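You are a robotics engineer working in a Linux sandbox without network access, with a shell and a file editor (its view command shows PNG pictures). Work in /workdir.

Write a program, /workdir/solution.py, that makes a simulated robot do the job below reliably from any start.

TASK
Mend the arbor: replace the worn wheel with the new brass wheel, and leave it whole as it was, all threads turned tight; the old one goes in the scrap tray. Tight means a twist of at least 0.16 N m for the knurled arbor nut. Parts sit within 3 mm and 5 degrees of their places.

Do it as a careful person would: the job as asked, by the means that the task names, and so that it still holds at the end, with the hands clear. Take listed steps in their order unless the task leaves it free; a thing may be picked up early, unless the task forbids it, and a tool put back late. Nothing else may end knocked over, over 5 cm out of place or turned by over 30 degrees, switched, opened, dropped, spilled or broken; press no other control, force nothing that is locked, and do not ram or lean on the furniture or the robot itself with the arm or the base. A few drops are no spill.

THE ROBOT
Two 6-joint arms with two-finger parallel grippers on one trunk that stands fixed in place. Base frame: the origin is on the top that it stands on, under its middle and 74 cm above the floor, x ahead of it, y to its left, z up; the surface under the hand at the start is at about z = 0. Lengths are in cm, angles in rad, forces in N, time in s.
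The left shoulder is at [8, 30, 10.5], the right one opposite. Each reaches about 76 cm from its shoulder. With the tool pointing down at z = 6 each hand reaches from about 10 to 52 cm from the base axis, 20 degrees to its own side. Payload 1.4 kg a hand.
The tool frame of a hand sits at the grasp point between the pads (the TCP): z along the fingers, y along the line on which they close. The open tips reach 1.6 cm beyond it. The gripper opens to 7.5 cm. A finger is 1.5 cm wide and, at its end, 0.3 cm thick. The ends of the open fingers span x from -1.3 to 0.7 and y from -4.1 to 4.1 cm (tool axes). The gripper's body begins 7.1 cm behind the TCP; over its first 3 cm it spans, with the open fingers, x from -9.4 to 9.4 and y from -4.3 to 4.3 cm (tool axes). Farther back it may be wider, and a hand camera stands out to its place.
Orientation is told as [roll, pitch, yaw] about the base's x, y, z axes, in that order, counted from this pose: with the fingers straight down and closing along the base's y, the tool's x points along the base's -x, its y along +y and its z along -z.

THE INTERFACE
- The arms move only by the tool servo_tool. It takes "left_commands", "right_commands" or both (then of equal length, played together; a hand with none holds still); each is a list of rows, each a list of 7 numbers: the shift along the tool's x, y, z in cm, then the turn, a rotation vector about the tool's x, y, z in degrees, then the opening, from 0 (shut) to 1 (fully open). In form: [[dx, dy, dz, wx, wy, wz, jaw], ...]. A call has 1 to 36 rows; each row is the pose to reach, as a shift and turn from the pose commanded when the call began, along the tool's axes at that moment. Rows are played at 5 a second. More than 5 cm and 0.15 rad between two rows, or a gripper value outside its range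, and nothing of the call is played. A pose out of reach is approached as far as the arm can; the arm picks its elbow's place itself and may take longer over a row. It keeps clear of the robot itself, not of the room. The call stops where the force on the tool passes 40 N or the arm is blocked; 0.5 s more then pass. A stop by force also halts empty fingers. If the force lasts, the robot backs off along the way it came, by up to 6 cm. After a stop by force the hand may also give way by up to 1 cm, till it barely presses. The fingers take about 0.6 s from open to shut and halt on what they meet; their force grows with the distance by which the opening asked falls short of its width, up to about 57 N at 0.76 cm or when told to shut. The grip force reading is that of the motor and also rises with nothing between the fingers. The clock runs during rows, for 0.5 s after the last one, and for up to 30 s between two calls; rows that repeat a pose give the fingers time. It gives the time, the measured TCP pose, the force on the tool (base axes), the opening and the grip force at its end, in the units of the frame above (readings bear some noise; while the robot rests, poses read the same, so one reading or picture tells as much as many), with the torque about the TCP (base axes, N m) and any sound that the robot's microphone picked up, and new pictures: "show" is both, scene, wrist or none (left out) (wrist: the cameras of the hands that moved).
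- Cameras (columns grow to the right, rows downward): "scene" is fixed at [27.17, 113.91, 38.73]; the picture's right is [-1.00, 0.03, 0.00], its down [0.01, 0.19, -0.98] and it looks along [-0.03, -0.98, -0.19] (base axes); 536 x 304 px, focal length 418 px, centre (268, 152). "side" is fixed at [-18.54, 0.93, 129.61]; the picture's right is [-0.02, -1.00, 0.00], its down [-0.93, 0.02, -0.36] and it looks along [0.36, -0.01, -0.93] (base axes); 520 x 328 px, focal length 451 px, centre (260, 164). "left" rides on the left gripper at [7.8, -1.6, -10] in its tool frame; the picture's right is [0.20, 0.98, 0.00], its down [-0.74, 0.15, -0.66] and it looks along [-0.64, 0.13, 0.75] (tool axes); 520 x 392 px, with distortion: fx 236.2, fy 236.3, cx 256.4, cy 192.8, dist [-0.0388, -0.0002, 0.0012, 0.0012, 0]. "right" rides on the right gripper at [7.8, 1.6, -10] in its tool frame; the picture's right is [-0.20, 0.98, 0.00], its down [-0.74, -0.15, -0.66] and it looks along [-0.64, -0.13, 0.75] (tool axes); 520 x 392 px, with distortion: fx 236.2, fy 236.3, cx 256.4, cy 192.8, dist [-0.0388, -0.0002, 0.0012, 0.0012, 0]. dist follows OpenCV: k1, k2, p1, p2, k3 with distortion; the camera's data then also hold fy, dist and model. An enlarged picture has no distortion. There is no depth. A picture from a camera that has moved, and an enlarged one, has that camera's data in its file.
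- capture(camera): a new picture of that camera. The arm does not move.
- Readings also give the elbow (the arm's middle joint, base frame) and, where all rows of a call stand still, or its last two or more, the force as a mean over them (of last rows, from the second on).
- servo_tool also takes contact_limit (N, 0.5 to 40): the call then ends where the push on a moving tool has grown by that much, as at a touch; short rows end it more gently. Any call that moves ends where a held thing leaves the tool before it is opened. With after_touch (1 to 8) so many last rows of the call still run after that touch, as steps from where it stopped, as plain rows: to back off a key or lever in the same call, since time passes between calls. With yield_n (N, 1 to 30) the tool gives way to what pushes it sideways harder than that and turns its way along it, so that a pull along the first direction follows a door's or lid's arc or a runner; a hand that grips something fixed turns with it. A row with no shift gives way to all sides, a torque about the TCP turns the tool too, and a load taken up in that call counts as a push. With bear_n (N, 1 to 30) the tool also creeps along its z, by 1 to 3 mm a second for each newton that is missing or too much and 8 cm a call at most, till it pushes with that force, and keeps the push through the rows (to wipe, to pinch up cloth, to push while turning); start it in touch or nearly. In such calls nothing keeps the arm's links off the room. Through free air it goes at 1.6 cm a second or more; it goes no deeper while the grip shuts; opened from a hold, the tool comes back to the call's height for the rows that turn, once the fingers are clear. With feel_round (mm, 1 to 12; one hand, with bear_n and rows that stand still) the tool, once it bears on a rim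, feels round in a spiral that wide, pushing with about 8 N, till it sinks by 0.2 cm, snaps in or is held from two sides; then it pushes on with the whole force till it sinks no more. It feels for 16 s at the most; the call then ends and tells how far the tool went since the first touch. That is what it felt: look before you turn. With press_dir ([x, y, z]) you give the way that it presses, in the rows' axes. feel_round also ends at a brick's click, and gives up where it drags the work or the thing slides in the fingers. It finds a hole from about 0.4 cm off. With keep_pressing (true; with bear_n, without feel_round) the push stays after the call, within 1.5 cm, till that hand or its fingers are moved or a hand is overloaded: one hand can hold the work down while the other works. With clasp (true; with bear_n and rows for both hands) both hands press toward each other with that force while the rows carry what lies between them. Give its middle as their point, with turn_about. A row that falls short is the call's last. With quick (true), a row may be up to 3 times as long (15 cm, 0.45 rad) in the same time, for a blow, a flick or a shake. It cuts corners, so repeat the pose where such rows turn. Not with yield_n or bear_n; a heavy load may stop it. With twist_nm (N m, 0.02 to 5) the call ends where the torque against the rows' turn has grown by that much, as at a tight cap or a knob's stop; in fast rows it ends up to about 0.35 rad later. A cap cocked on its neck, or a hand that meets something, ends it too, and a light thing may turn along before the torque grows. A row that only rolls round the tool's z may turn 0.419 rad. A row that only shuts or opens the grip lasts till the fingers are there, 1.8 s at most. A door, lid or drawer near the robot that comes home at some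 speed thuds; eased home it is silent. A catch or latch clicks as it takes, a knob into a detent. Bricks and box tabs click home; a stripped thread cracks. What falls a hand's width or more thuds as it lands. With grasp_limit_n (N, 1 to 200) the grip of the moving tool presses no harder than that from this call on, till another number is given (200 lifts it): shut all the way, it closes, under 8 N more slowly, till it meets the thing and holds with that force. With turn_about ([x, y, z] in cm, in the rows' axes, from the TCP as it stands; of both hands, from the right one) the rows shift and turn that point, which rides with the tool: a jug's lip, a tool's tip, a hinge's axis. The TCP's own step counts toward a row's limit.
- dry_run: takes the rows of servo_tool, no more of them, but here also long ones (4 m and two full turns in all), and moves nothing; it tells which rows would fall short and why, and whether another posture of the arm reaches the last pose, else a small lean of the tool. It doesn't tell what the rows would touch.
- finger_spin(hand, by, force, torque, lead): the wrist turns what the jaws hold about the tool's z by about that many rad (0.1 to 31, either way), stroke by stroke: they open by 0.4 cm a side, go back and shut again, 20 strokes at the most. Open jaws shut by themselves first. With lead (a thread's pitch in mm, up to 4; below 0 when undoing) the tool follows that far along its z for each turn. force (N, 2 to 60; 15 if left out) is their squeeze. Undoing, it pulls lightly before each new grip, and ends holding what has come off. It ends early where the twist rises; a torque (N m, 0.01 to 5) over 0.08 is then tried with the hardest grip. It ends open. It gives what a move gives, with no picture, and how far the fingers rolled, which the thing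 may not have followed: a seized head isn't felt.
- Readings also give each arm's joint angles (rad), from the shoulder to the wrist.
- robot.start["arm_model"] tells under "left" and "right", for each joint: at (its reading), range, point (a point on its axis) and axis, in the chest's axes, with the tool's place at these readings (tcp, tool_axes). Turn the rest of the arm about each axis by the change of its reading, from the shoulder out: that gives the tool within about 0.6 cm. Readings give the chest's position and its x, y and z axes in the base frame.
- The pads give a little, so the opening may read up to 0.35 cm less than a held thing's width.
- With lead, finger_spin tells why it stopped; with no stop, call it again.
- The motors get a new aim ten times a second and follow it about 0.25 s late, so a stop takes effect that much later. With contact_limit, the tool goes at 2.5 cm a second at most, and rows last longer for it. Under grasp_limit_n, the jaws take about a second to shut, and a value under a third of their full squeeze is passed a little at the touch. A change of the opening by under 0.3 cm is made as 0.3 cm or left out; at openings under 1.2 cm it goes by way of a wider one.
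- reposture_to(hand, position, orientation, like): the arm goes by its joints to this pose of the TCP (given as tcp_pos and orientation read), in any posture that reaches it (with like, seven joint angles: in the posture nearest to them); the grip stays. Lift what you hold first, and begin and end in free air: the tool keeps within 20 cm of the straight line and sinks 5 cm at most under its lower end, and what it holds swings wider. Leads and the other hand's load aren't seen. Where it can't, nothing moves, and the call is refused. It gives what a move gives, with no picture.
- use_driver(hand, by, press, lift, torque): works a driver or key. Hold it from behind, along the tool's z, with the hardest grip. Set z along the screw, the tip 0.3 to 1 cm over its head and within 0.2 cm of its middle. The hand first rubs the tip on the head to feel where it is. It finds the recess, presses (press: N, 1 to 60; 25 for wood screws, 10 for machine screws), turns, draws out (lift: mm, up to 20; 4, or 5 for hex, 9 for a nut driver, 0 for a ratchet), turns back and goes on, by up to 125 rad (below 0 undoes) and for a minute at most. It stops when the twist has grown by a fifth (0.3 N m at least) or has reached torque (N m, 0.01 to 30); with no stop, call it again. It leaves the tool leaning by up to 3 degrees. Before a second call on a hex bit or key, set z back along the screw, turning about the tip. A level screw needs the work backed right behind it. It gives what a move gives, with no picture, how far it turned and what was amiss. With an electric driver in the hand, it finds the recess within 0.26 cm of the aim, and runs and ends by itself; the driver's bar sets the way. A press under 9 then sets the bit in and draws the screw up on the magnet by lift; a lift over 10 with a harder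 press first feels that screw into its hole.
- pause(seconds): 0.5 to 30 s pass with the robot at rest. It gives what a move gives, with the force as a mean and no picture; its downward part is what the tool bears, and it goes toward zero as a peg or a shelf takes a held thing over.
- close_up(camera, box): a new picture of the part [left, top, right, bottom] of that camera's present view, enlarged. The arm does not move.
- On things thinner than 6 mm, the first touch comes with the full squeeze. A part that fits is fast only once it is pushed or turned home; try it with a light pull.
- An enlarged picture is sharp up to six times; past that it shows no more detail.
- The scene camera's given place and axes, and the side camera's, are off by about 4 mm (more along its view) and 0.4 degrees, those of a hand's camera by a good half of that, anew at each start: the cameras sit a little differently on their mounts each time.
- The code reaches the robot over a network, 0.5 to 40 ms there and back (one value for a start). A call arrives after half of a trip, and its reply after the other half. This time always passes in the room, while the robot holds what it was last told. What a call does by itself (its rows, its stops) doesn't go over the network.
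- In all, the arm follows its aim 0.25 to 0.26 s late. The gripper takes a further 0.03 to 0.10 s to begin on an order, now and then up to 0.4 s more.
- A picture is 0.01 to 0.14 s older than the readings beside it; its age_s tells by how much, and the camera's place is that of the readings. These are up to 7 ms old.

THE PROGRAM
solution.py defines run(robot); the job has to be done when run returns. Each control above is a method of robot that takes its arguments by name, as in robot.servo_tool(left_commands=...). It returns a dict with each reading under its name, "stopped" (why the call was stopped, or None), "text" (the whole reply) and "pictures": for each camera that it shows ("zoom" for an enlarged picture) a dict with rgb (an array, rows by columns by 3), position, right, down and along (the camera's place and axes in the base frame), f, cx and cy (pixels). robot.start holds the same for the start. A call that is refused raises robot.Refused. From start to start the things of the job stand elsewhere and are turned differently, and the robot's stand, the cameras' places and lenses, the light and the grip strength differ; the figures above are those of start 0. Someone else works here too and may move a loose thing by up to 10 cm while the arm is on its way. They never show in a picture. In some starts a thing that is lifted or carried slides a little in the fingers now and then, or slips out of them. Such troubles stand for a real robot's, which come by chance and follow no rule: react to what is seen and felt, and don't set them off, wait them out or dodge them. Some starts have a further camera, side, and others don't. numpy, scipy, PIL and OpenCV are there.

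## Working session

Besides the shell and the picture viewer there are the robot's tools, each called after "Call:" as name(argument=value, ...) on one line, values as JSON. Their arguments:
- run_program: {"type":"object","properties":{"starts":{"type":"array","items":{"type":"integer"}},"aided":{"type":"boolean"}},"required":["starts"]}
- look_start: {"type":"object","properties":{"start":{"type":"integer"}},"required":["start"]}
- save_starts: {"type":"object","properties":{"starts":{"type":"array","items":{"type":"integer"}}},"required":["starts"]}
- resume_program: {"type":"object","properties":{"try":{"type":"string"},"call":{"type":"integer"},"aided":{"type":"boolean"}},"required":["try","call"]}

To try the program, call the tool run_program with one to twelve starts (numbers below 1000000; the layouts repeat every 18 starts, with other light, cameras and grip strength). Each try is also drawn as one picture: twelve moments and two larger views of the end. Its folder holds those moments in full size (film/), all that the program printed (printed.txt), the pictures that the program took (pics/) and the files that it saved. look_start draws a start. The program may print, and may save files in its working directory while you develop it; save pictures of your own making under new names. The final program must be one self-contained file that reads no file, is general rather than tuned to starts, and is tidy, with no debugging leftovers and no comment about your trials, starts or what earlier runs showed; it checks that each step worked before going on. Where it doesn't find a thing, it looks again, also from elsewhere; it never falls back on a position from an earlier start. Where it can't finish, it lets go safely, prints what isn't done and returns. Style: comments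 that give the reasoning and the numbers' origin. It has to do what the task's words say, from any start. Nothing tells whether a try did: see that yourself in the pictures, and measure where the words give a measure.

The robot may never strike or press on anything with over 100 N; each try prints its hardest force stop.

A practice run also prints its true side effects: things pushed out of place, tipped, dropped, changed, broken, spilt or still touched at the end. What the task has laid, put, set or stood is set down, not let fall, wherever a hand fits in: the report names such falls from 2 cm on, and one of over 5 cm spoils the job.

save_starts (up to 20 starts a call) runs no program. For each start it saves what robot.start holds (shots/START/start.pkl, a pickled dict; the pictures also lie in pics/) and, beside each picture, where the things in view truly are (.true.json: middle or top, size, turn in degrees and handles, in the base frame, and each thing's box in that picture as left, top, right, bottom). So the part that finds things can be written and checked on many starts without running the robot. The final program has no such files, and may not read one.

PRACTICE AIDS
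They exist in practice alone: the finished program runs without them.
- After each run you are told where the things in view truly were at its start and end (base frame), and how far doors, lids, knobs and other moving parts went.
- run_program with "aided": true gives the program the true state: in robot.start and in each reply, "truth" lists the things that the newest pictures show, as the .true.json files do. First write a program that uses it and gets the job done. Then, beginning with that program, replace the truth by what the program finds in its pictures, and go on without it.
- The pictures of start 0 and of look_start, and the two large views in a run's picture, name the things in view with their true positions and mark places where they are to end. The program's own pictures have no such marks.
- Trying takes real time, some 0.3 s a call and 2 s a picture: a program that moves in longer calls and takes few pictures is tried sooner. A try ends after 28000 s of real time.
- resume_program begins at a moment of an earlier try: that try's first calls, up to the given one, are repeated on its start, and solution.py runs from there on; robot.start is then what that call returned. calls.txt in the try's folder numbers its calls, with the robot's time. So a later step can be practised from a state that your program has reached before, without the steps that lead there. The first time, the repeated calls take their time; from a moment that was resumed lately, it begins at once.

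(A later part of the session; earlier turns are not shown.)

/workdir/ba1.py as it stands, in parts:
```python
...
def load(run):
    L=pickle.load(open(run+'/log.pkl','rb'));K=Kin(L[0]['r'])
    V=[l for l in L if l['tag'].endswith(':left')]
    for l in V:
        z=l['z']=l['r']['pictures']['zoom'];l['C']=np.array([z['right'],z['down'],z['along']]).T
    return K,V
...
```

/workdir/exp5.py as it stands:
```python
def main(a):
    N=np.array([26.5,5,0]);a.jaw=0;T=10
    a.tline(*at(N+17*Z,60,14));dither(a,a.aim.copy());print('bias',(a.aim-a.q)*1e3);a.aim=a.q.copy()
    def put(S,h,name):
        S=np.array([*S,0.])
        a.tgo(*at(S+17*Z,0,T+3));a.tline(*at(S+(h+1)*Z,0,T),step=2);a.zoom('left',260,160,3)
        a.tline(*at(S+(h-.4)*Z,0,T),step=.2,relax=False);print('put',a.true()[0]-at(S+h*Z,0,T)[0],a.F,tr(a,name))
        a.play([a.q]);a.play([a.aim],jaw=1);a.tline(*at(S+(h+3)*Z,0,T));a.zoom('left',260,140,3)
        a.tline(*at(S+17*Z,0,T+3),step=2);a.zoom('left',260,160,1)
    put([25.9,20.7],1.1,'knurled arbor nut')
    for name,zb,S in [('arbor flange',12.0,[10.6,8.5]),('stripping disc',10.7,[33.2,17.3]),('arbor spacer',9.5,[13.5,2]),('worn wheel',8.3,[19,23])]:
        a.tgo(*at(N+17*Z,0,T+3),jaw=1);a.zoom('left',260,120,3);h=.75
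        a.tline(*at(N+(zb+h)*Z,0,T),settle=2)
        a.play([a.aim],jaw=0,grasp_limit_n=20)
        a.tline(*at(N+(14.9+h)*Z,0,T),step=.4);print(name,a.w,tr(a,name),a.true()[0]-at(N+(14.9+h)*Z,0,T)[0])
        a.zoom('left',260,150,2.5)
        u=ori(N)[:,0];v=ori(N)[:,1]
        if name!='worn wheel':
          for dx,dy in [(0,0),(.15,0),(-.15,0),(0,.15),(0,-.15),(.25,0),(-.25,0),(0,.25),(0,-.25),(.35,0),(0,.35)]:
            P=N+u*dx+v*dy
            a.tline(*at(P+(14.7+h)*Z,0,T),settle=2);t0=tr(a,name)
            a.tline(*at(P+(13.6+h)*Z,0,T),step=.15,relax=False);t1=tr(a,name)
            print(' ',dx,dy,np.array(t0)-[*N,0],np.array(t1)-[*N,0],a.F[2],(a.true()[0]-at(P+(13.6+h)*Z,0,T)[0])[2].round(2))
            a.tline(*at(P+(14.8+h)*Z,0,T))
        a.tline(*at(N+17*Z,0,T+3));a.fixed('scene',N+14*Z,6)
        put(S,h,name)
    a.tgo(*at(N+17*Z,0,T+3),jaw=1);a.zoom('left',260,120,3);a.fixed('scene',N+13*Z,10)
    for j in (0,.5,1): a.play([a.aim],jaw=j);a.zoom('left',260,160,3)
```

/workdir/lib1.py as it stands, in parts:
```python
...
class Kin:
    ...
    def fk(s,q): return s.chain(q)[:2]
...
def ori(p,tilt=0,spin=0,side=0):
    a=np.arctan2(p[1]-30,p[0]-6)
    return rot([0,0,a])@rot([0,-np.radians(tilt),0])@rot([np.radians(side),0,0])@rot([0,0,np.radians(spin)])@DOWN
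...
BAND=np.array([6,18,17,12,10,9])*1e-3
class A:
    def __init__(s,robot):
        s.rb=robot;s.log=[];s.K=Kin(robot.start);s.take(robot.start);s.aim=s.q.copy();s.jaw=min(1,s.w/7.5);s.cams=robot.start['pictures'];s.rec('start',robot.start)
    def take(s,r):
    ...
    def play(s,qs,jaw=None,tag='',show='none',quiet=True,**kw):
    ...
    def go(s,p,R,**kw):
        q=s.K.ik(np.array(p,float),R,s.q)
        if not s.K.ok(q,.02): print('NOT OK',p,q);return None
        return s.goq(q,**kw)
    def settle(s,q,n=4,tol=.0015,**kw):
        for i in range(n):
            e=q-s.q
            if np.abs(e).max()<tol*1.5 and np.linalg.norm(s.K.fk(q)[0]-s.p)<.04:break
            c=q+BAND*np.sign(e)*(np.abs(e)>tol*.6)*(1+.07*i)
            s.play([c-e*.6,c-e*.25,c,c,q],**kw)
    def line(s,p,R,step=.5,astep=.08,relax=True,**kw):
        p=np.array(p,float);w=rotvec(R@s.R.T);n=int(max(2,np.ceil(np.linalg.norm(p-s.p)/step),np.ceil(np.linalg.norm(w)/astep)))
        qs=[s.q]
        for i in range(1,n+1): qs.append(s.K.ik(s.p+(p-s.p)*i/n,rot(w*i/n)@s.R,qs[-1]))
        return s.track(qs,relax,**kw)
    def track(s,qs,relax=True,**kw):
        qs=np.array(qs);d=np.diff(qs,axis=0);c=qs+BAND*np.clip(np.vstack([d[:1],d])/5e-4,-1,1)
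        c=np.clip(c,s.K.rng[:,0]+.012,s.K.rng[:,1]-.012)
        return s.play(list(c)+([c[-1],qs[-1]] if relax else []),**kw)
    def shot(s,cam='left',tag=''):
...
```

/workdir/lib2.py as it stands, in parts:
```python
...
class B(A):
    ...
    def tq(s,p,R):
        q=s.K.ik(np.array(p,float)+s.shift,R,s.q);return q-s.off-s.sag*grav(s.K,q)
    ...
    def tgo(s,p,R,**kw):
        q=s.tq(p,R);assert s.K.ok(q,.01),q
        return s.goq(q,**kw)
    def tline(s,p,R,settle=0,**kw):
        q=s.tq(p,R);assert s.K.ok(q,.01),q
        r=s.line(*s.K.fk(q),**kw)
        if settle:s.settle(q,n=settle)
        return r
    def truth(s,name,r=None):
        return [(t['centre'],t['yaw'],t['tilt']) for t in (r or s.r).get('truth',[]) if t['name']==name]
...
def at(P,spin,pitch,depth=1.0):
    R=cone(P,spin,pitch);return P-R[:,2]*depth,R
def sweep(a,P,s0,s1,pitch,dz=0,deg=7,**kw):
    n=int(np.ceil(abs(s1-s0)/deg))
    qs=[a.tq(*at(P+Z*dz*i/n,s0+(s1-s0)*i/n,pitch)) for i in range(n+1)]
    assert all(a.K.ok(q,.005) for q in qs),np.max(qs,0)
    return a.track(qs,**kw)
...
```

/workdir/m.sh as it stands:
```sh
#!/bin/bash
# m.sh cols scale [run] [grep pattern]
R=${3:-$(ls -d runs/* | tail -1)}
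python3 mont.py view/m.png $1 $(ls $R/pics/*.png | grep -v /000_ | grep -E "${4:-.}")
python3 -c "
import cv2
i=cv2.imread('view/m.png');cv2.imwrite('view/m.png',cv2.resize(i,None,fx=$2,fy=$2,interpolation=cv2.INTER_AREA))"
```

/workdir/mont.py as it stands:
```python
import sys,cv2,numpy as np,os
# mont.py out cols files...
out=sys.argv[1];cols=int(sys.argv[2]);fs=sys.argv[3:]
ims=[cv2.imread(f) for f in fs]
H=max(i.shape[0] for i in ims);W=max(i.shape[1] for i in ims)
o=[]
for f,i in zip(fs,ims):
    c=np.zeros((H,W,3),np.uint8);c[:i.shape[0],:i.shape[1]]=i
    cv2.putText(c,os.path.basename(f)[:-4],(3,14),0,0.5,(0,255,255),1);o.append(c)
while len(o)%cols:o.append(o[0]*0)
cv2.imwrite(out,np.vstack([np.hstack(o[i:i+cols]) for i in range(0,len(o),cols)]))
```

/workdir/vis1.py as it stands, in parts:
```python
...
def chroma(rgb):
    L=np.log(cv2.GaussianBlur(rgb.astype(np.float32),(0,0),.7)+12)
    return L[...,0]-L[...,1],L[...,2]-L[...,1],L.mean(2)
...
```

View /workdir/view/m.png

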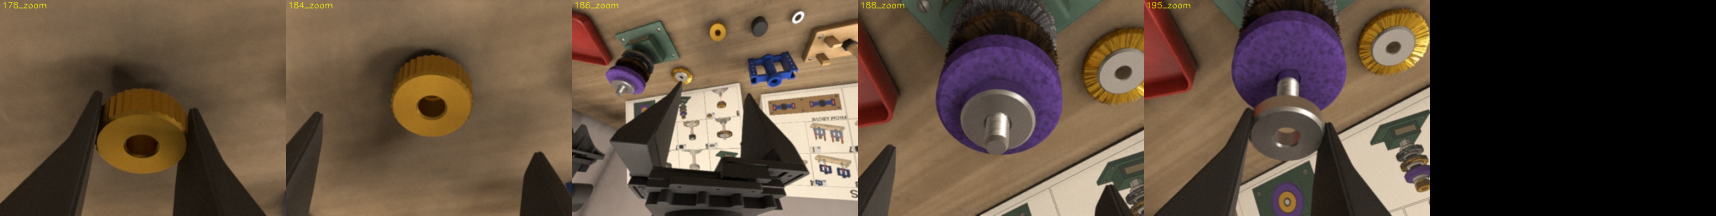

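```bash
cd /workdir; python3 - <<'E'
s=open('lib1.py').read()
i=s.index('    def settle');j=s.index('    def line')
s=s[:i]+'''    def settle(s,q,n=4,tol=.0015,**kw):
        o=[]
        for i in range(n+1):
            e=q-s.q;d=s.K.fk(q)[0]-s.p;o.append(np.linalg.norm(d))
            if i==n or np.abs(e).max()<.006 and np.linalg.norm(d)<.05:break
            lag=s.aim-s.q
            c=np.where(lag*np.sign(e)>.6*BAND,s.aim+e*.9,q+BAND*np.sign(e)*.85)
            c=np.where(np.abs(e)>tol,c,s.q+lag*.8)
            s.play([(s.aim+c)/2,c,c],**kw)
        return np.array(o)
'''+s[j:]
s=s.replace("([c[-1],qs[-1]] if relax else [])","[c[-1]]")
s=s.replace("s.cams=robot.start['pictures'];","s.cams={'scene':robot.capture(camera='scene')['pictures']['scene']};")
open('lib1.py','w').write(s)
s=open('exp5.py').read()
s=s.replace("grasp_limit_n=20","grasp_limit_n=45").replace("[(0,0),(.15,0),(-.15,0),(0,.15),(0,-.15),(.25,0),(-.25,0),(0,.25),(0,-.25),(.35,0),(0,.35)]","[(0,0),(.2,0),(-.2,0),(0,.2),(0,-.2)]")
s+='''
    rs=np.random.RandomState(0)
    for i in range(12):
        P=N+19*Z+rs.randn(3)*(.5 if i%2 else .15);q=a.tq(*at(P,0,18));a.line(*a.K.fk(q));print(((q-a.q)*1e3).round(),a.settle(q,5))
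'''
open('exp5.py','w').write(s)
E
cat lib1.py lib2.py exp5.py > solution.py
```

```text
(no output)
```

Call:
resume_program(try="007_start16", call=139, aided=true)

```text
start 16: the program crashed; ended at 528 s after 159 calls; force stops 0; side effects: ab worn wheel is still touched; picture: runs/010_start16/film.png
truly, at the start (base frame, cm): arbor flange middle [26.5, 5.0, 5.5], turned -90.0 degrees; steel wire wheel middle [26.5, 5.0, 6.5], turned -90.0 degrees; arbor spacer middle [26.5, 5.0, 7.7], turned -90.0 degrees; brass wheel middle [35.5, 8.4, 0.6], turned -8.0 degrees; arbor spacer middle [26.5, 5.0, 10.1], turned -90.0 degrees; stripping disc middle [26.5, 5.0, 11.4], turned -90.0 degrees; arbor flange middle [26.5, 5.0, 12.5], turned -90.0 degrees; knurled arbor nut middle [26.5, 5.0, 13.8], turned -90.0 degrees; worn wheel middle [26.5, 5.0, 8.9], turned -90.0 degrees; scrap top [20.5, -9.7, 0.4], turned -116.0 degrees; pedal body middle [35.5, 30.5, 3.9], turned -90.0 degrees; pedal dust cap middle [27.5, 28.2, 1.1], turned -90.0 degrees; pedal reflector middle [21.0, 45.6, 3.7], turned -90.0 degrees; pedal leaflet middle [57.4, 51.0, 13.3], turned -90.0 degrees; pedal reflector middle [21.0, 49.2, 3.7], turned -90.0 degrees; arbor leaflet middle [51.5, 3.0, 13.3], turned -89.0 degrees
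truly, at the end (base frame, cm): arbor flange middle [26.5, 5.0, 5.5], turned -90.0 degrees; steel wire wheel middle [26.5, 5.0, 6.5], turned -90.0 degrees; arbor spacer middle [26.5, 5.0, 7.7], turned -90.0 degrees; brass wheel middle [35.5, 8.4, 0.6], turned -8.0 degrees; stripping disc middle [33.8, 17.2, 0.7], turned -65.0 degrees; arbor flange middle [10.9, 8.8, 0.5], turned -120.0 degrees; knurled arbor nut middle [26.6, 20.6, 0.9], turned -104.0 degrees; worn wheel middle [19.5, 23.0, 8.6], turned -67.0 degrees; scrap top [20.5, -9.7, 0.4], turned -116.0 degrees; pedal dust cap middle [27.5, 28.2, 1.1], turned -90.0 degrees; small green bearing middle [21.0, 34.5, 1.7], turned -90.0 degrees; knurled axle nut middle [27.5, 34.5, 0.6], turned -90.0 degrees; pedal body middle [35.5, 30.5, 3.9], turned -90.0 degrees; pedal reflector middle [21.0, 45.6, 3.7], turned -90.0 degrees; pedal reflector middle [21.0, 49.2, 3.7], turned -90.0 degrees; pedal parts board middle [21.0, 51.0, 1.2], turned -90.0 degrees
 11.5] (10.9, 8.8, 0.5, 1)
stripping disc 5.41 (26.5, 5.0, 15.8, 0) [-0.03 -0.1   0.23]
  0 0 [ 0.1  0.1 15.3  0. ] [ 0.1  0.  14.6  0. ] 2.2 0.39
  0.2 0 [-0.1  0.2 15.4  0. ] [ 0.   0.1 14.6  1. ] 2.4 0.31
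  -0.2 0 [ 0.2  0.  15.4  0. ] [ 0.1  0.  14.6  0. ] 2.9 0.35
  0 0.2 [ 0.1  0.1 15.4  0. ] [ 0.1  0.1 14.9  1. ] 4.4 0.64
  0 -0.2 [ 0.   0.  15.4  0. ] [ 0.  -0.1 14.3  0. ] 3.3 0.04
put [ 0.1  -0.08 -0.  ] [-0.8 -1.1  3.4] (33.8, 17.2, 0.7, 0)
arbor spacer 2.24 (26.5, 5.1, 15.4, 0) [ 0.12 -0.05  0.07]
  0 0 [ 0.   0.2 15.   0. ] [ 0.   0.1 14.1  0. ] 2.1 0.11
  0.2 0 [-0.1  0.3 15.2  0. ] [-0.1  0.3 15.   1. ] 7.0 0.98
  -0.2 0 [ 0.1  0.  15.1  0. ] [ 0.1  0.  14.1  0. ] 2.1 0.17
  0 0.2 [ 0.1  0.3 15.1  0. ] [ 0.1  0.2 15.   1. ] 6.2 0.96
  0 -0.2 [-0.1  0.1 15.2  0. ] [-0.1  0.  14.   1. ] 2.5 0.09
put [-0.05  0.08  0.45] [-0.2  0.8 10.4] (13.6, 2.3, 0.6, 1)
worn wheel 5.48 (26.5, 5.1, 15.7, 0) [ 0.   -0.07  0.05]
 p [19.1  23.09  9.48] lag [ -13   92  255 -303   -9  -14] F [-0.9 -0.7  1.3] T [0.04 0.04 0.02] w 5.48 time_s: 528.2 | left_gripper_force: 45.7 | left hand out of reach, approached as far as the arm can: row 6 (row 6: the arm would meet the robot's body; short by 1.2 cm and 0.0 rad)
Traceback (most recent call last):
  File "solution.py", line 136, in run
    try: main(a)
         ~~~~^^^
  File "solution.py", line 170, in main
    put(S,h,name)
    ~~~^^^^^^^^^^
  File "solution.py", line 151, in put
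    a.tline(*at(S+(h-.4)*Z,0,T),step=.2,relax=False);print('put',a.true()[0]-at(S+h*Z,0,T)[0],a.F,tr(a,name))
    ~~~~~~~^^^^^^^^^^^^^^^^^^^^^^^^^^^^^^^^^^^^^^^^^
  File "solution.py", line 117, in tline
    r=s.line(*s.K.fk(q),**kw)
  File "solution.py", line 87, in line
    return s.track(qs,relax,**kw)
           ~~~~~~~^^^^^^^^^^^^^^^
  File "solution.py", line 91, in track
    return s.play(list(c)+[c[-1]],**kw)
           ~~~~~~^^^^^^^^^^^^^^^^^^^^^^
  File "solution.py", line 56, in play
    r=s.rb.servo_tool(left_commands=rows,show=show if k+36>=len(qs) else 'none',**kw)
Refused: row 1 steps farther than a row can; nothing moved
```

```bash
cd /workdir; head -16 $(ls -d runs/* | tail -1)/printed.txt; ./m.sh 5 0.65 "" zoom
```

```text
bias [ -0.64   7.58  -9.41   8.16 -10.45  -4.33]
put [-0.06 -0.04 -0.16] [-1.1 -0.7  5.2] (26.6, 20.6, 0.9, 0)
arbor flange 3.04 (26.6, 5.0, 15.4, 1) [ 0.16 -0.04  0.11]
  0 0 [ 0.   0.  15.1  1. ] [ 0.   0.  14.1  1. ] 2.2 0.08
  0.2 0 [-0.1  0.2 15.1  1. ] [ 0.   0.1 14.   1. ] 2.6 0.03
  -0.2 0 [ 0.1 -0.1 15.2  1. ] [ 0.1  0.  14.2  1. ] 1.9 0.18
  0 0.2 [ 0.2  0.2 15.1  1. ] [ 0.2  0.2 14.8  1. ] 7.4 0.8
  0 -0.2 [-0.1  0.1 15.1  1. ] [ 0.   0.  14.1  1. ] 1.6 0.08
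put [0.06 0.16 0.27] [-0.7  0.8 11.5] (10.9, 8.8, 0.5, 1)
stripping disc 5.41 (26.5, 5.0, 15.8, 0) [-0.03 -0.1   0.23]
  0 0 [ 0.1  0.1 15.3  0. ] [ 0.1  0.  14.6  0. ] 2.2 0.39
  0.2 0 [-0.1  0.2 15.4  0. ] [ 0.   0.1 14.6  1. ] 2.4 0.31
  -0.2 0 [ 0.2  0.  15.4  0. ] [ 0.1  0.  14.6  0. ] 2.9 0.35
  0 0.2 [ 0.1  0.1 15.4  0. ] [ 0.1  0.1 14.9  1. ] 4.4 0.64
  0 -0.2 [ 0.   0.  15.4  0. ] [ 0.  -0.1 14.3  0. ] 3.3 0.04
put [ 0.1  -0.08 -0.  ] [-0.8 -1.1  3.4] (33.8, 17.2, 0.7, 0)
```

View /workdir/view/m.png

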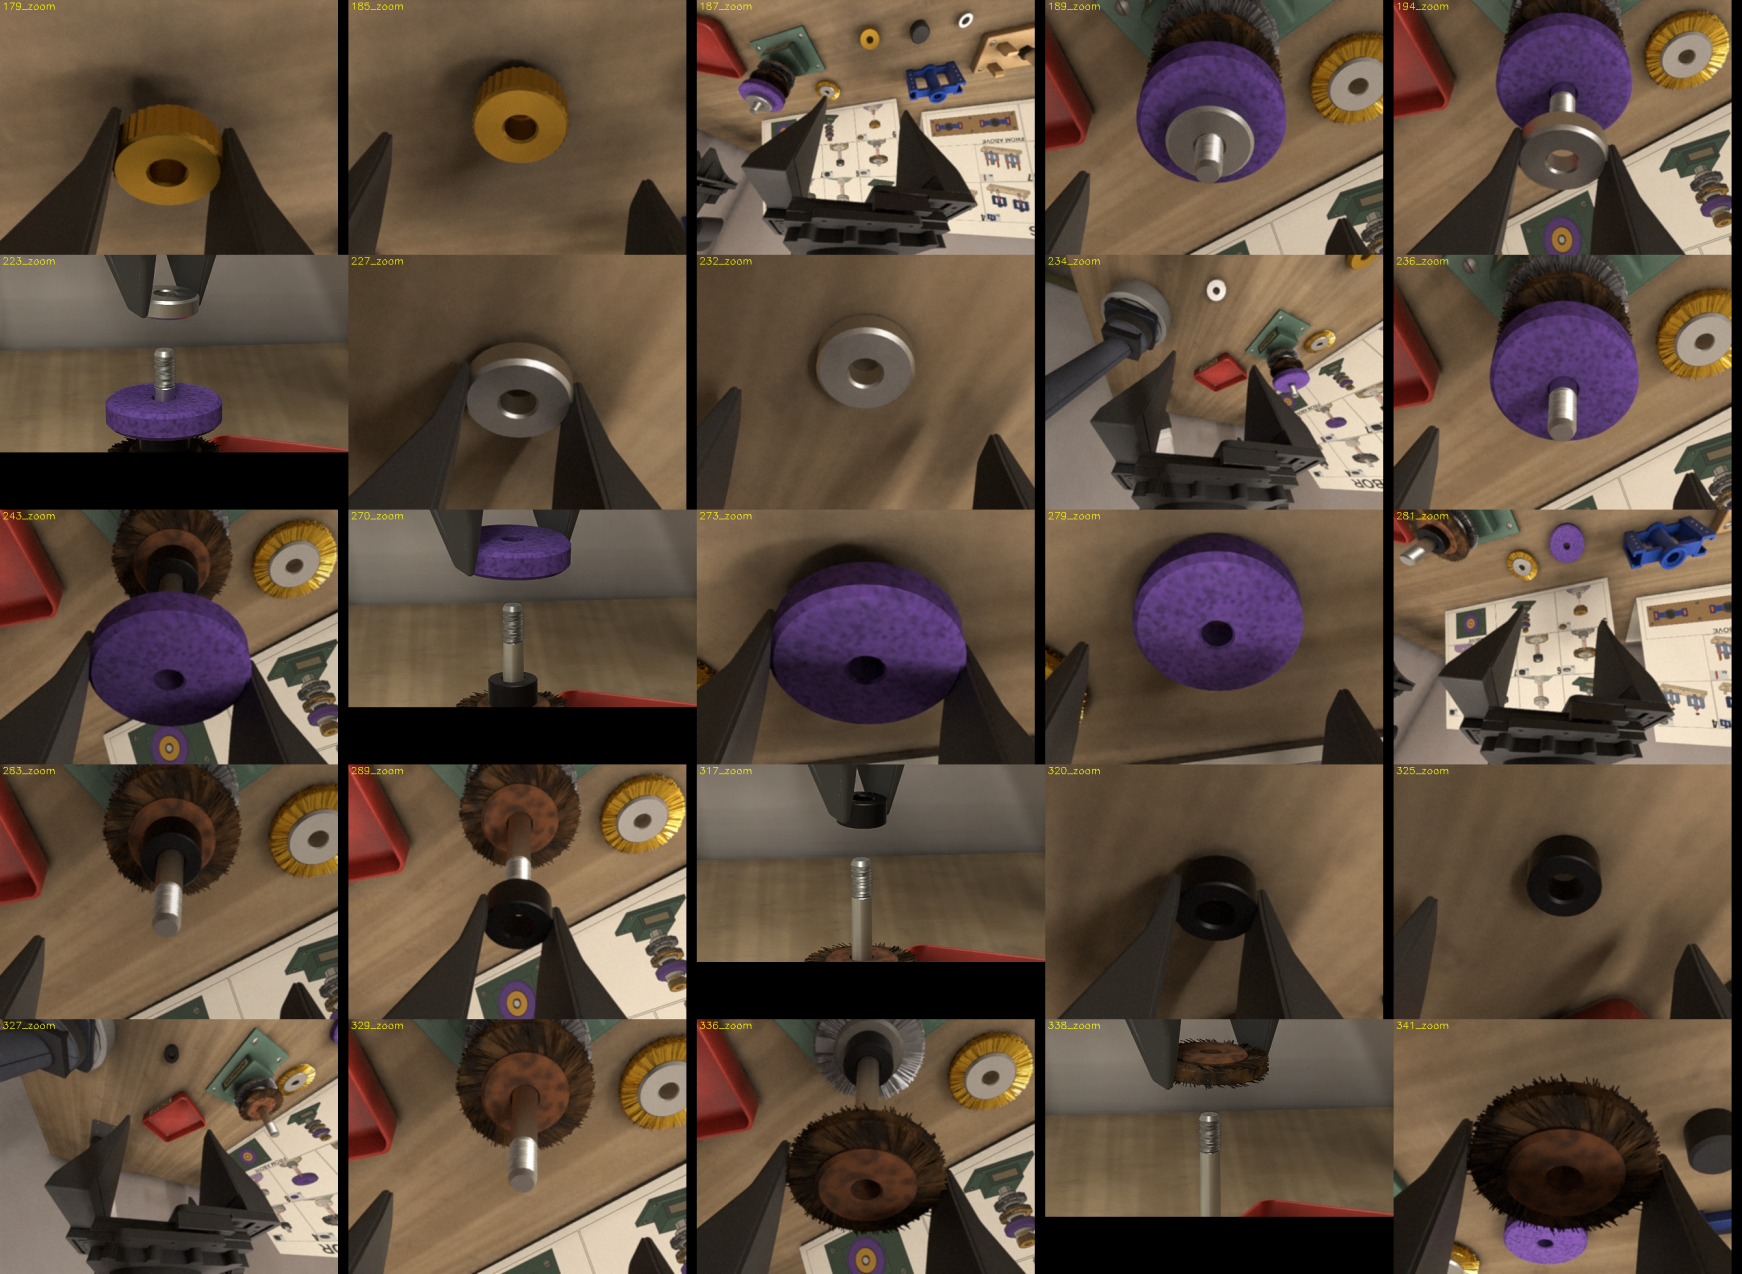

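```bash
cd /workdir; cat > exp6.py <<'E'
def main(a):
    N=np.array([26.5,5,0]);nm='knurled arbor nut'
    a.go([36,29,22],ori([36,29],16))
    a.tgo(N+19*Z,ori(N,18),jaw=.6)
    rs=np.random.RandomState(0)
    for i in range(8):
        P=N+18*Z+rs.randn(3)*(.5 if i%2 else .15);q=a.tq(*at(P,0,18));a.line(*a.K.fk(q));print(((q-a.q)*1e3).round(),a.settle(q,5))
    P=N+14.0*Z
    a.tgo(*at(N+17*Z,60,14))
    for F,seq in [(15,range(55,25,-5)),(25,range(55,15,-5)),(35,range(55,5,-5)),(200,range(55,-50,-5))]:
        a.tline(*at(P,60,3),settle=2)
        a.play([a.q],jaw=0,grasp_limit_n=F);s0=60;print('\nF',F,a.r['left_gripper_force'],a.w)
        for s in seq:
            r=sweep(a,P,s0,s,3);s0=s
            print(round((a.aim-a.q)[5]*1e3),a.T[2],int(a.truth(nm)[0][1]),[l for l in r['text'].split('\n') if 'sound' in l or 'crack' in l or 'hear' in l] or '',end='| ')
        a.play([a.q]);a.play([a.q],jaw=.6)
    print(a.truth(nm))
E
cat lib1.py lib2.py exp6.py > solution.py
python3 - <<'E'
import pickle,os
from lib1 import *
exec(open('vis1.py').read())
def wood(rgb):
    rg,bg,l=chroma(rgb[:120]);m=(rg>.05)&(rg<.4)&(bg<-.1)&(bg>-.5)&(l>4);return np.array([np.median(rg[m]),np.median(bg[m]),np.median(l[m])])
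W=[];F=[]
for s in sorted(int(x) for x in os.listdir('shots')):
    rgb=pickle.load(open(f'shots/{s}/start.pkl','rb'))['pictures']['left']['rgb'];W.append(wood(rgb));F.append([np.median(c[200:290,150:175]) for c in chroma(rgb)])
print(np.array(W).T);print(np.array(F).T)
L=pickle.load(open('runs/004_start5/log.pkl','rb'))
print(np.array([wood(l['r']['pictures']['zoom']['rgb']) for l in L if l['tag'].endswith(':left')]).T)
E
```

```text
[[ 0.17  0.22  0.16  0.16  0.16  0.09  0.12  0.15  0.16  0.16  0.12  0.15  0.16  0.19  0.14  0.2   0.17]
 [-0.22 -0.3  -0.24 -0.22 -0.22 -0.15 -0.21 -0.22 -0.21 -0.27 -0.23 -0.23 -0.22 -0.25 -0.18 -0.27 -0.23]
 [ 4.62  4.77  4.8   4.84  4.88  4.9   4.8   4.89  4.64  4.82  4.97  4.79  4.8   4.8   4.99  4.76  4.6 ]]
[[ 0.08  0.13  0.08  0.09  0.08  0.02  0.05  0.07  0.07  0.08  0.06  0.07  0.06  0.11  0.07  0.1   0.1 ]
 [-0.08 -0.15 -0.11 -0.1  -0.09 -0.04 -0.11 -0.1  -0.07 -0.14 -0.12 -0.1  -0.07 -0.11 -0.07 -0.13 -0.13]
 [ 3.92  4.11  4.08  3.97  4.17  4.11  3.87  4.1   3.94  4.06  4.15  4.    4.12  4.04  4.2   4.01  3.82]]
[[ 0.19  0.17  0.16  0.17  0.16  0.16  0.17  0.17  0.17  0.17  0.17  0.16  0.16  0.16  0.16  0.16  0.16  0.15  0.15  0.16  0.16  0.16]
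 [-0.23 -0.22 -0.22 -0.23 -0.23 -0.22 -0.23 -0.22 -0.23 -0.23 -0.23 -0.22 -0.22 -0.22 -0.23 -0.21 -0.22 -0.21 -0.21 -0.22 -0.21 -0.21]
 [ 4.53  4.77  4.77  4.88  4.91  4.95  4.83  4.79  4.85  4.85  4.82  4.84  4.9   4.93  4.81  5.01  4.93  4.91  5.01  4.92  4.94  5.01]]
```

Call:
run_program(starts=[16], aided=true)

```text
start 16: the program ran to its end; ended at 141 s after 117 calls; force stops 0; side effects: none; picture: runs/011_start16/film.png
truly, at the start (base frame, cm): arbor flange middle [26.5, 5.0, 5.5], turned -90.0 degrees; steel wire wheel middle [26.5, 5.0, 6.5], turned -90.0 degrees; arbor spacer middle [26.5, 5.0, 7.7], turned -90.0 degrees; brass wheel middle [35.5, 8.4, 0.6], turned -8.0 degrees; arbor spacer middle [26.5, 5.0, 10.1], turned -90.0 degrees; stripping disc middle [26.5, 5.0, 11.4], turned -90.0 degrees; arbor flange middle [26.5, 5.0, 12.5], turned -90.0 degrees; knurled arbor nut middle [26.5, 5.0, 13.8], turned -90.0 degrees; worn wheel middle [26.5, 5.0, 8.9], turned -90.0 degrees; scrap top [20.5, -9.7, 0.4], turned -116.0 degrees; pedal body middle [35.5, 30.5, 3.9], turned -90.0 degrees; pedal dust cap middle [27.5, 28.2, 1.1], turned -90.0 degrees; pedal reflector middle [21.0, 45.6, 3.7], turned -90.0 degrees; pedal leaflet middle [57.4, 51.0, 13.3], turned -90.0 degrees; pedal reflector middle [21.0, 49.2, 3.7], turned -90.0 degrees; arbor leaflet middle [51.5, 3.0, 13.3], turned -89.0 degrees
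truly, at the end (base frame, cm): arbor flange middle [26.5, 5.0, 5.5], turned -90.0 degrees; steel wire wheel middle [26.5, 5.0, 6.5], turned -90.0 degrees; arbor spacer middle [26.5, 5.0, 7.7], turned -90.0 degrees; brass wheel middle [35.5, 8.4, 0.6], turned -8.0 degrees; arbor spacer middle [26.5, 5.0, 10.1], turned -90.0 degrees; stripping disc middle [26.5, 5.0, 11.4], turned -90.0 degrees; arbor flange middle [26.5, 5.0, 12.5], turned -90.0 degrees; knurled arbor nut middle [26.5, 5.0, 13.8], turned -83.0 degrees; worn wheel middle [26.5, 5.0, 8.9], turned -90.0 degrees; scrap top [20.5, -9.7, 0.4], turned -116.0 degrees; scrap tray middle [20.5, -9.7, 1.4], turned -116.0 degrees; arbor leaflet middle [51.5, 3.0, 13.3], turned -89.0 degrees; pedal dust cap middle [27.5, 28.2, 1.1], turned -90.0 degrees; pedal body middle [35.5, 30.5, 3.9], turned -90.0 degrees
[-1. -0.  0. -5. -5. -3.] [0.11 0.14 0.13 0.14 0.09 0.18]
[ 1. -3. -1. -5.  1.  3.] [0.18 0.13 0.06 0.09 0.07 0.01]
[ 4. -2. -6.  4.  1.  0.] [0.24 0.21 0.05 0.02]
[ 2. -6.  0. -0.  1.  1.] [0.18 0.16 0.11 0.11 0.11 0.05]
[ -1.  -4.   6. -10.  -5.  -4.] [0.11 0.14 0.16 0.08 0.1  0.07]
[ 3. -3.  1. -5. -2. -0.] [0.16 0.16 0.09 0.06 0.05 0.07]
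[ 2. -3. -5.  1. -1. -1.] [0.24 0.32 0.15 0.1  0.17 0.06]
[ 1. -2. -0. -2.  0.  1.] [0.07 0.07 0.07 0.04]

F 15 15.4 3.12
-39 0.22 -90 | -36 0.26 -90 | -30 0.18 -90 | -27 0.12 -90 | -30 0.2 -90 | -49 0.28 -90 | 
F 25 23.9 3.08
-47 0.33 -90 | -49 0.29 -90 | -37 0.22 -90 | -25 0.14 -90 | -36 0.27 -90 | -53 0.4 -90 | -52 0.38 -90 | -49 0.31 -90 | 
F 35 33.5 3.1
-61 0.51 -90 | -55 0.38 -90 | -47 0.27 -90 | -31 0.18 -90 | -47 0.31 -90 | -70 0.55 -90 | -69 0.53 -90 | -56 0.42 -90 | -46 0.29 -90 | -36 0.17 -90 | 
F 200 51.2 3.06
-83 0.76 -90 | -79 0.62 -90 | -66 0.49 -90 | -47 0.29 -90 | -45 0.32 -90 | -83 0.67 -90 | -107 0.84 -90 | -88 0.63 -90 | -43 0.24 -90 | -52 0.38 -90 | -71 0.53 -90 |  p [27.68  3.55 15.14] lag [  1   6   8  72  -6 -24] F [-0.3 -0.5 -1.6] T [ 0.1  -0.03  0.07] w 0.0 time_s: 128.9 | left_gripper_force: 39.1 | stopped in row 3 (left hand): the held thing left the tool; the commanded pose is now the measured one
-24 0.07 -83 | -39 0.05 -83 | -42 0.03 -83 | -41 0.04 -83 | -43 0.04 -83 | -40 0.04 -83 | -41 0.06 -83 | -44 0.07 -83 | -41 0.05 -83 | -39 0.03 -83 | [([26.5, 5.0, 13.8], -83.0, 0)]
```

```bash
cd /workdir && ls && cat lib1.py
```

```text
an1.py
ba1.py
exp1.py
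exp2.py
exp3.py
exp4.py
exp5.py
exp6.py
fit1.py
kin.py
lib0.py
lib1.py
lib2.py
m.sh
mont.py
pics
runs
shots
showlog.py
solution.py
start0
tools_list.py
tools_sum.py
view
vis1.py
import numpy as np, cv2, pickle
from scipy.spatial.transform import Rotation as Rot
np.set_printoptions(precision=2,suppress=True,linewidth=200)
DOWN=np.diag([-1.,1,-1])
J=[0,1,3,4,5,6]
def rot(v): return cv2.Rodrigues(np.asarray(v,float))[0]
def rotvec(R): return Rot.from_matrix(R).as_rotvec()
def rpy(o): return Rot.from_euler('xyz',o).as_matrix()@DOWN
class Kin:
    def __init__(s,start,hand='left'):
        m=start['arm_model'][hand];chest=np.array(start['chest position'])
        s.at=np.array(m['at'])[J];s.rng=np.array(m['range'])[J];s.pt=np.array(m['point'])[J]+chest;s.ax=np.array(m['axis'],float)[J]
        s.tcp=np.array(m['tcp'])+chest;s.R=Rot.from_matrix(np.array(m['tool_axes']).T).as_matrix()
        s.ax/=np.linalg.norm(s.ax,axis=1)[:,None]
    def chain(s,q):
        M=np.eye(3);t=np.zeros(3);P=[];A=[]
        for j in range(6):
            P.append(M@s.pt[j]+t);A.append(M@s.ax[j])
            M=M@rot(s.ax[j]*(q[j]-s.at[j]));t=P[-1]-M@s.pt[j]
        return M@s.tcp+t,M@s.R,np.array(P),np.array(A)
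    def fk(s,q): return s.chain(q)[:2]
    def jac(s,q):
        p,R,P,A=s.chain(q);return np.vstack([np.cross(A,p-P).T,A.T])
    def ik(s,p,R,q0=None):
        q=np.array(s.at if q0 is None else q0,float)
        for _ in range(60):
            x,Q,P,A=s.chain(q);e=np.r_[p-x,20*rotvec(R@Q.T)]
            if np.abs(e).max()<1e-3:return q
            Jm=np.vstack([np.cross(A,x-P).T,20*A.T])
            d=np.linalg.solve(Jm.T@Jm+.05*np.eye(6),Jm.T@e);q+=d*min(1,.4/np.abs(d).max())
        return None
    def ok(s,q,m=.03): return q is not None and (q>s.rng[:,0]+m).all() and (q<s.rng[:,1]-m).all()
def ori(p,tilt=0,spin=0,side=0):
    a=np.arctan2(p[1]-30,p[0]-6)
    return rot([0,0,a])@rot([0,-np.radians(tilt),0])@rot([np.radians(side),0,0])@rot([0,0,np.radians(spin)])@DOWN
def proj(p,X):
    d=np.array(X,float)-p['position']
    return p['cx']+p['f']*d@p['right']/(d@p['along']), p['cy']+p['f']*d@p['down']/(d@p['along'])
BAND=np.array([6,18,17,12,10,9])*1e-3
class A:
    def __init__(s,robot):
        s.rb=robot;s.log=[];s.K=Kin(robot.start);s.take(robot.start);s.aim=s.q.copy();s.jaw=min(1,s.w/7.5);s.cams={'scene':robot.capture(camera='scene')['pictures']['scene']};s.rec('start',robot.start)
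    def take(s,r):
        s.r=r;s.p=np.array(r['left_tcp_pos']);s.R=rpy(r['left_orientation']);s.qr=np.array(r['left_joint angles'])[J];s.q=s.K.ik(s.p,s.R,s.qr);s.F=np.array(r['left_wrist_force']);s.T=np.array(r['left_ft_torque']);s.w=r['left_grip_width']
    def rec(s,tag,r):
        s.log.append(dict(tag=tag,aim=s.aim.copy(),p=s.p,R=s.R,q=s.q,qr=s.qr,F=s.F,T=s.T,w=s.w,r=r))
    def extra(s,r):
        return ' | '.join(l for l in r['text'].split('\n') if not l.startswith(('right','chest','left_tcp','left_ori','left_wrist_force:','left_ft','left_joint a','left_elbow','left joints allow','left_grip_w')))
    def say(s,tag,r): print(tag,'p',s.p,'lag',((s.aim-s.q)*1e3).round().astype(int),'F',s.F,'T',s.T,'w',s.w,s.extra(r))
    def play(s,qs,jaw=None,tag='',show='none',quiet=True,**kw):
        if jaw is not None:s.jaw=jaw
        for k in range(0,len(qs),36):
            p0,R0=s.K.fk(s.aim);rows=[]
            for q in qs[k:k+36]:
                p,R=s.K.fk(q);rows.append([*map(float,R0.T@(p-p0)),*map(float,np.degrees(rotvec(R0.T@R))),float(s.jaw)])
            r=s.rb.servo_tool(left_commands=rows,show=show if k+36>=len(qs) else 'none',**kw)
            s.aim=q.copy();s.take(r)
        s.rec(tag,r)
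        if not quiet or r['stopped'] or 'reach' in r['text']: s.say(tag,r)
        return r
    def goq(s,q,step=3,astep=.12,hold=0,**kw):
        n=1
        while True:
            qs=[s.aim+(q-s.aim)*i/n for i in range(n+1)];F=[s.K.fk(x) for x in qs]
            m=max(max(np.linalg.norm(a[0]-b[0])/step,np.linalg.norm(rotvec(a[1].T@b[1]))/astep) for a,b in zip(F,F[1:]))
            if m<=1:break
            n=int(np.ceil(n*m))
        return s.play(qs[1:]+[q]*hold,**kw)
    def go(s,p,R,**kw):
        q=s.K.ik(np.array(p,float),R,s.q)
        if not s.K.ok(q,.02): print('NOT OK',p,q);return None
        return s.goq(q,**kw)
    def settle(s,q,n=4,tol=.0015,**kw):
        o=[]
        for i in range(n+1):
            e=q-s.q;d=s.K.fk(q)[0]-s.p;o.append(np.linalg.norm(d))
            if i==n or np.abs(e).max()<.006 and np.linalg.norm(d)<.05:break
            lag=s.aim-s.q
            c=np.where(lag*np.sign(e)>.6*BAND,s.aim+e*.9,q+BAND*np.sign(e)*.85)
            c=np.where(np.abs(e)>tol,c,s.q+lag*.8)
            s.play([(s.aim+c)/2,c,c],**kw)
        return np.array(o)
    def line(s,p,R,step=.5,astep=.08,relax=True,**kw):
        p=np.array(p,float);w=rotvec(R@s.R.T);n=int(max(2,np.ceil(np.linalg.norm(p-s.p)/step),np.ceil(np.linalg.norm(w)/astep)))
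        qs=[s.q]
        for i in range(1,n+1): qs.append(s.K.ik(s.p+(p-s.p)*i/n,rot(w*i/n)@s.R,qs[-1]))
        return s.track(qs,relax,**kw)
    def track(s,qs,relax=True,**kw):
        qs=np.array(qs);d=np.diff(qs,axis=0);c=qs+BAND*np.clip(np.vstack([d[:1],d])/5e-4,-1,1)
        c=np.clip(c,s.K.rng[:,0]+.012,s.K.rng[:,1]-.012)
        return s.play(list(c)+[c[-1]],**kw)
    def shot(s,cam='left',tag=''):
        r=s.rb.capture(camera=cam);s.rec(tag+':full',r);return r['pictures'][cam]
    def zoom(s,cam,u,v,k,tag=''):
        W,H={'left':(520,392),'right':(520,392),'scene':(536,304),'side':(520,328)}[cam]
        w,h=W/k/2,H/k/2
        u=min(max(u,w),W-w);v=min(max(v,h),H-h)
        r=s.rb.close_up(camera=cam,box=[int(u-w),int(v-h),int(u+w),int(v+h)]);s.rec(tag+':'+cam,r);return r['pictures']['zoom']
    def fixed(s,cam,X,k=5,tag=''):
        return s.zoom(cam,*proj(s.cams[cam],X),k,tag)
    def save(s): pickle.dump(s.log,open('log.pkl','wb'))
```

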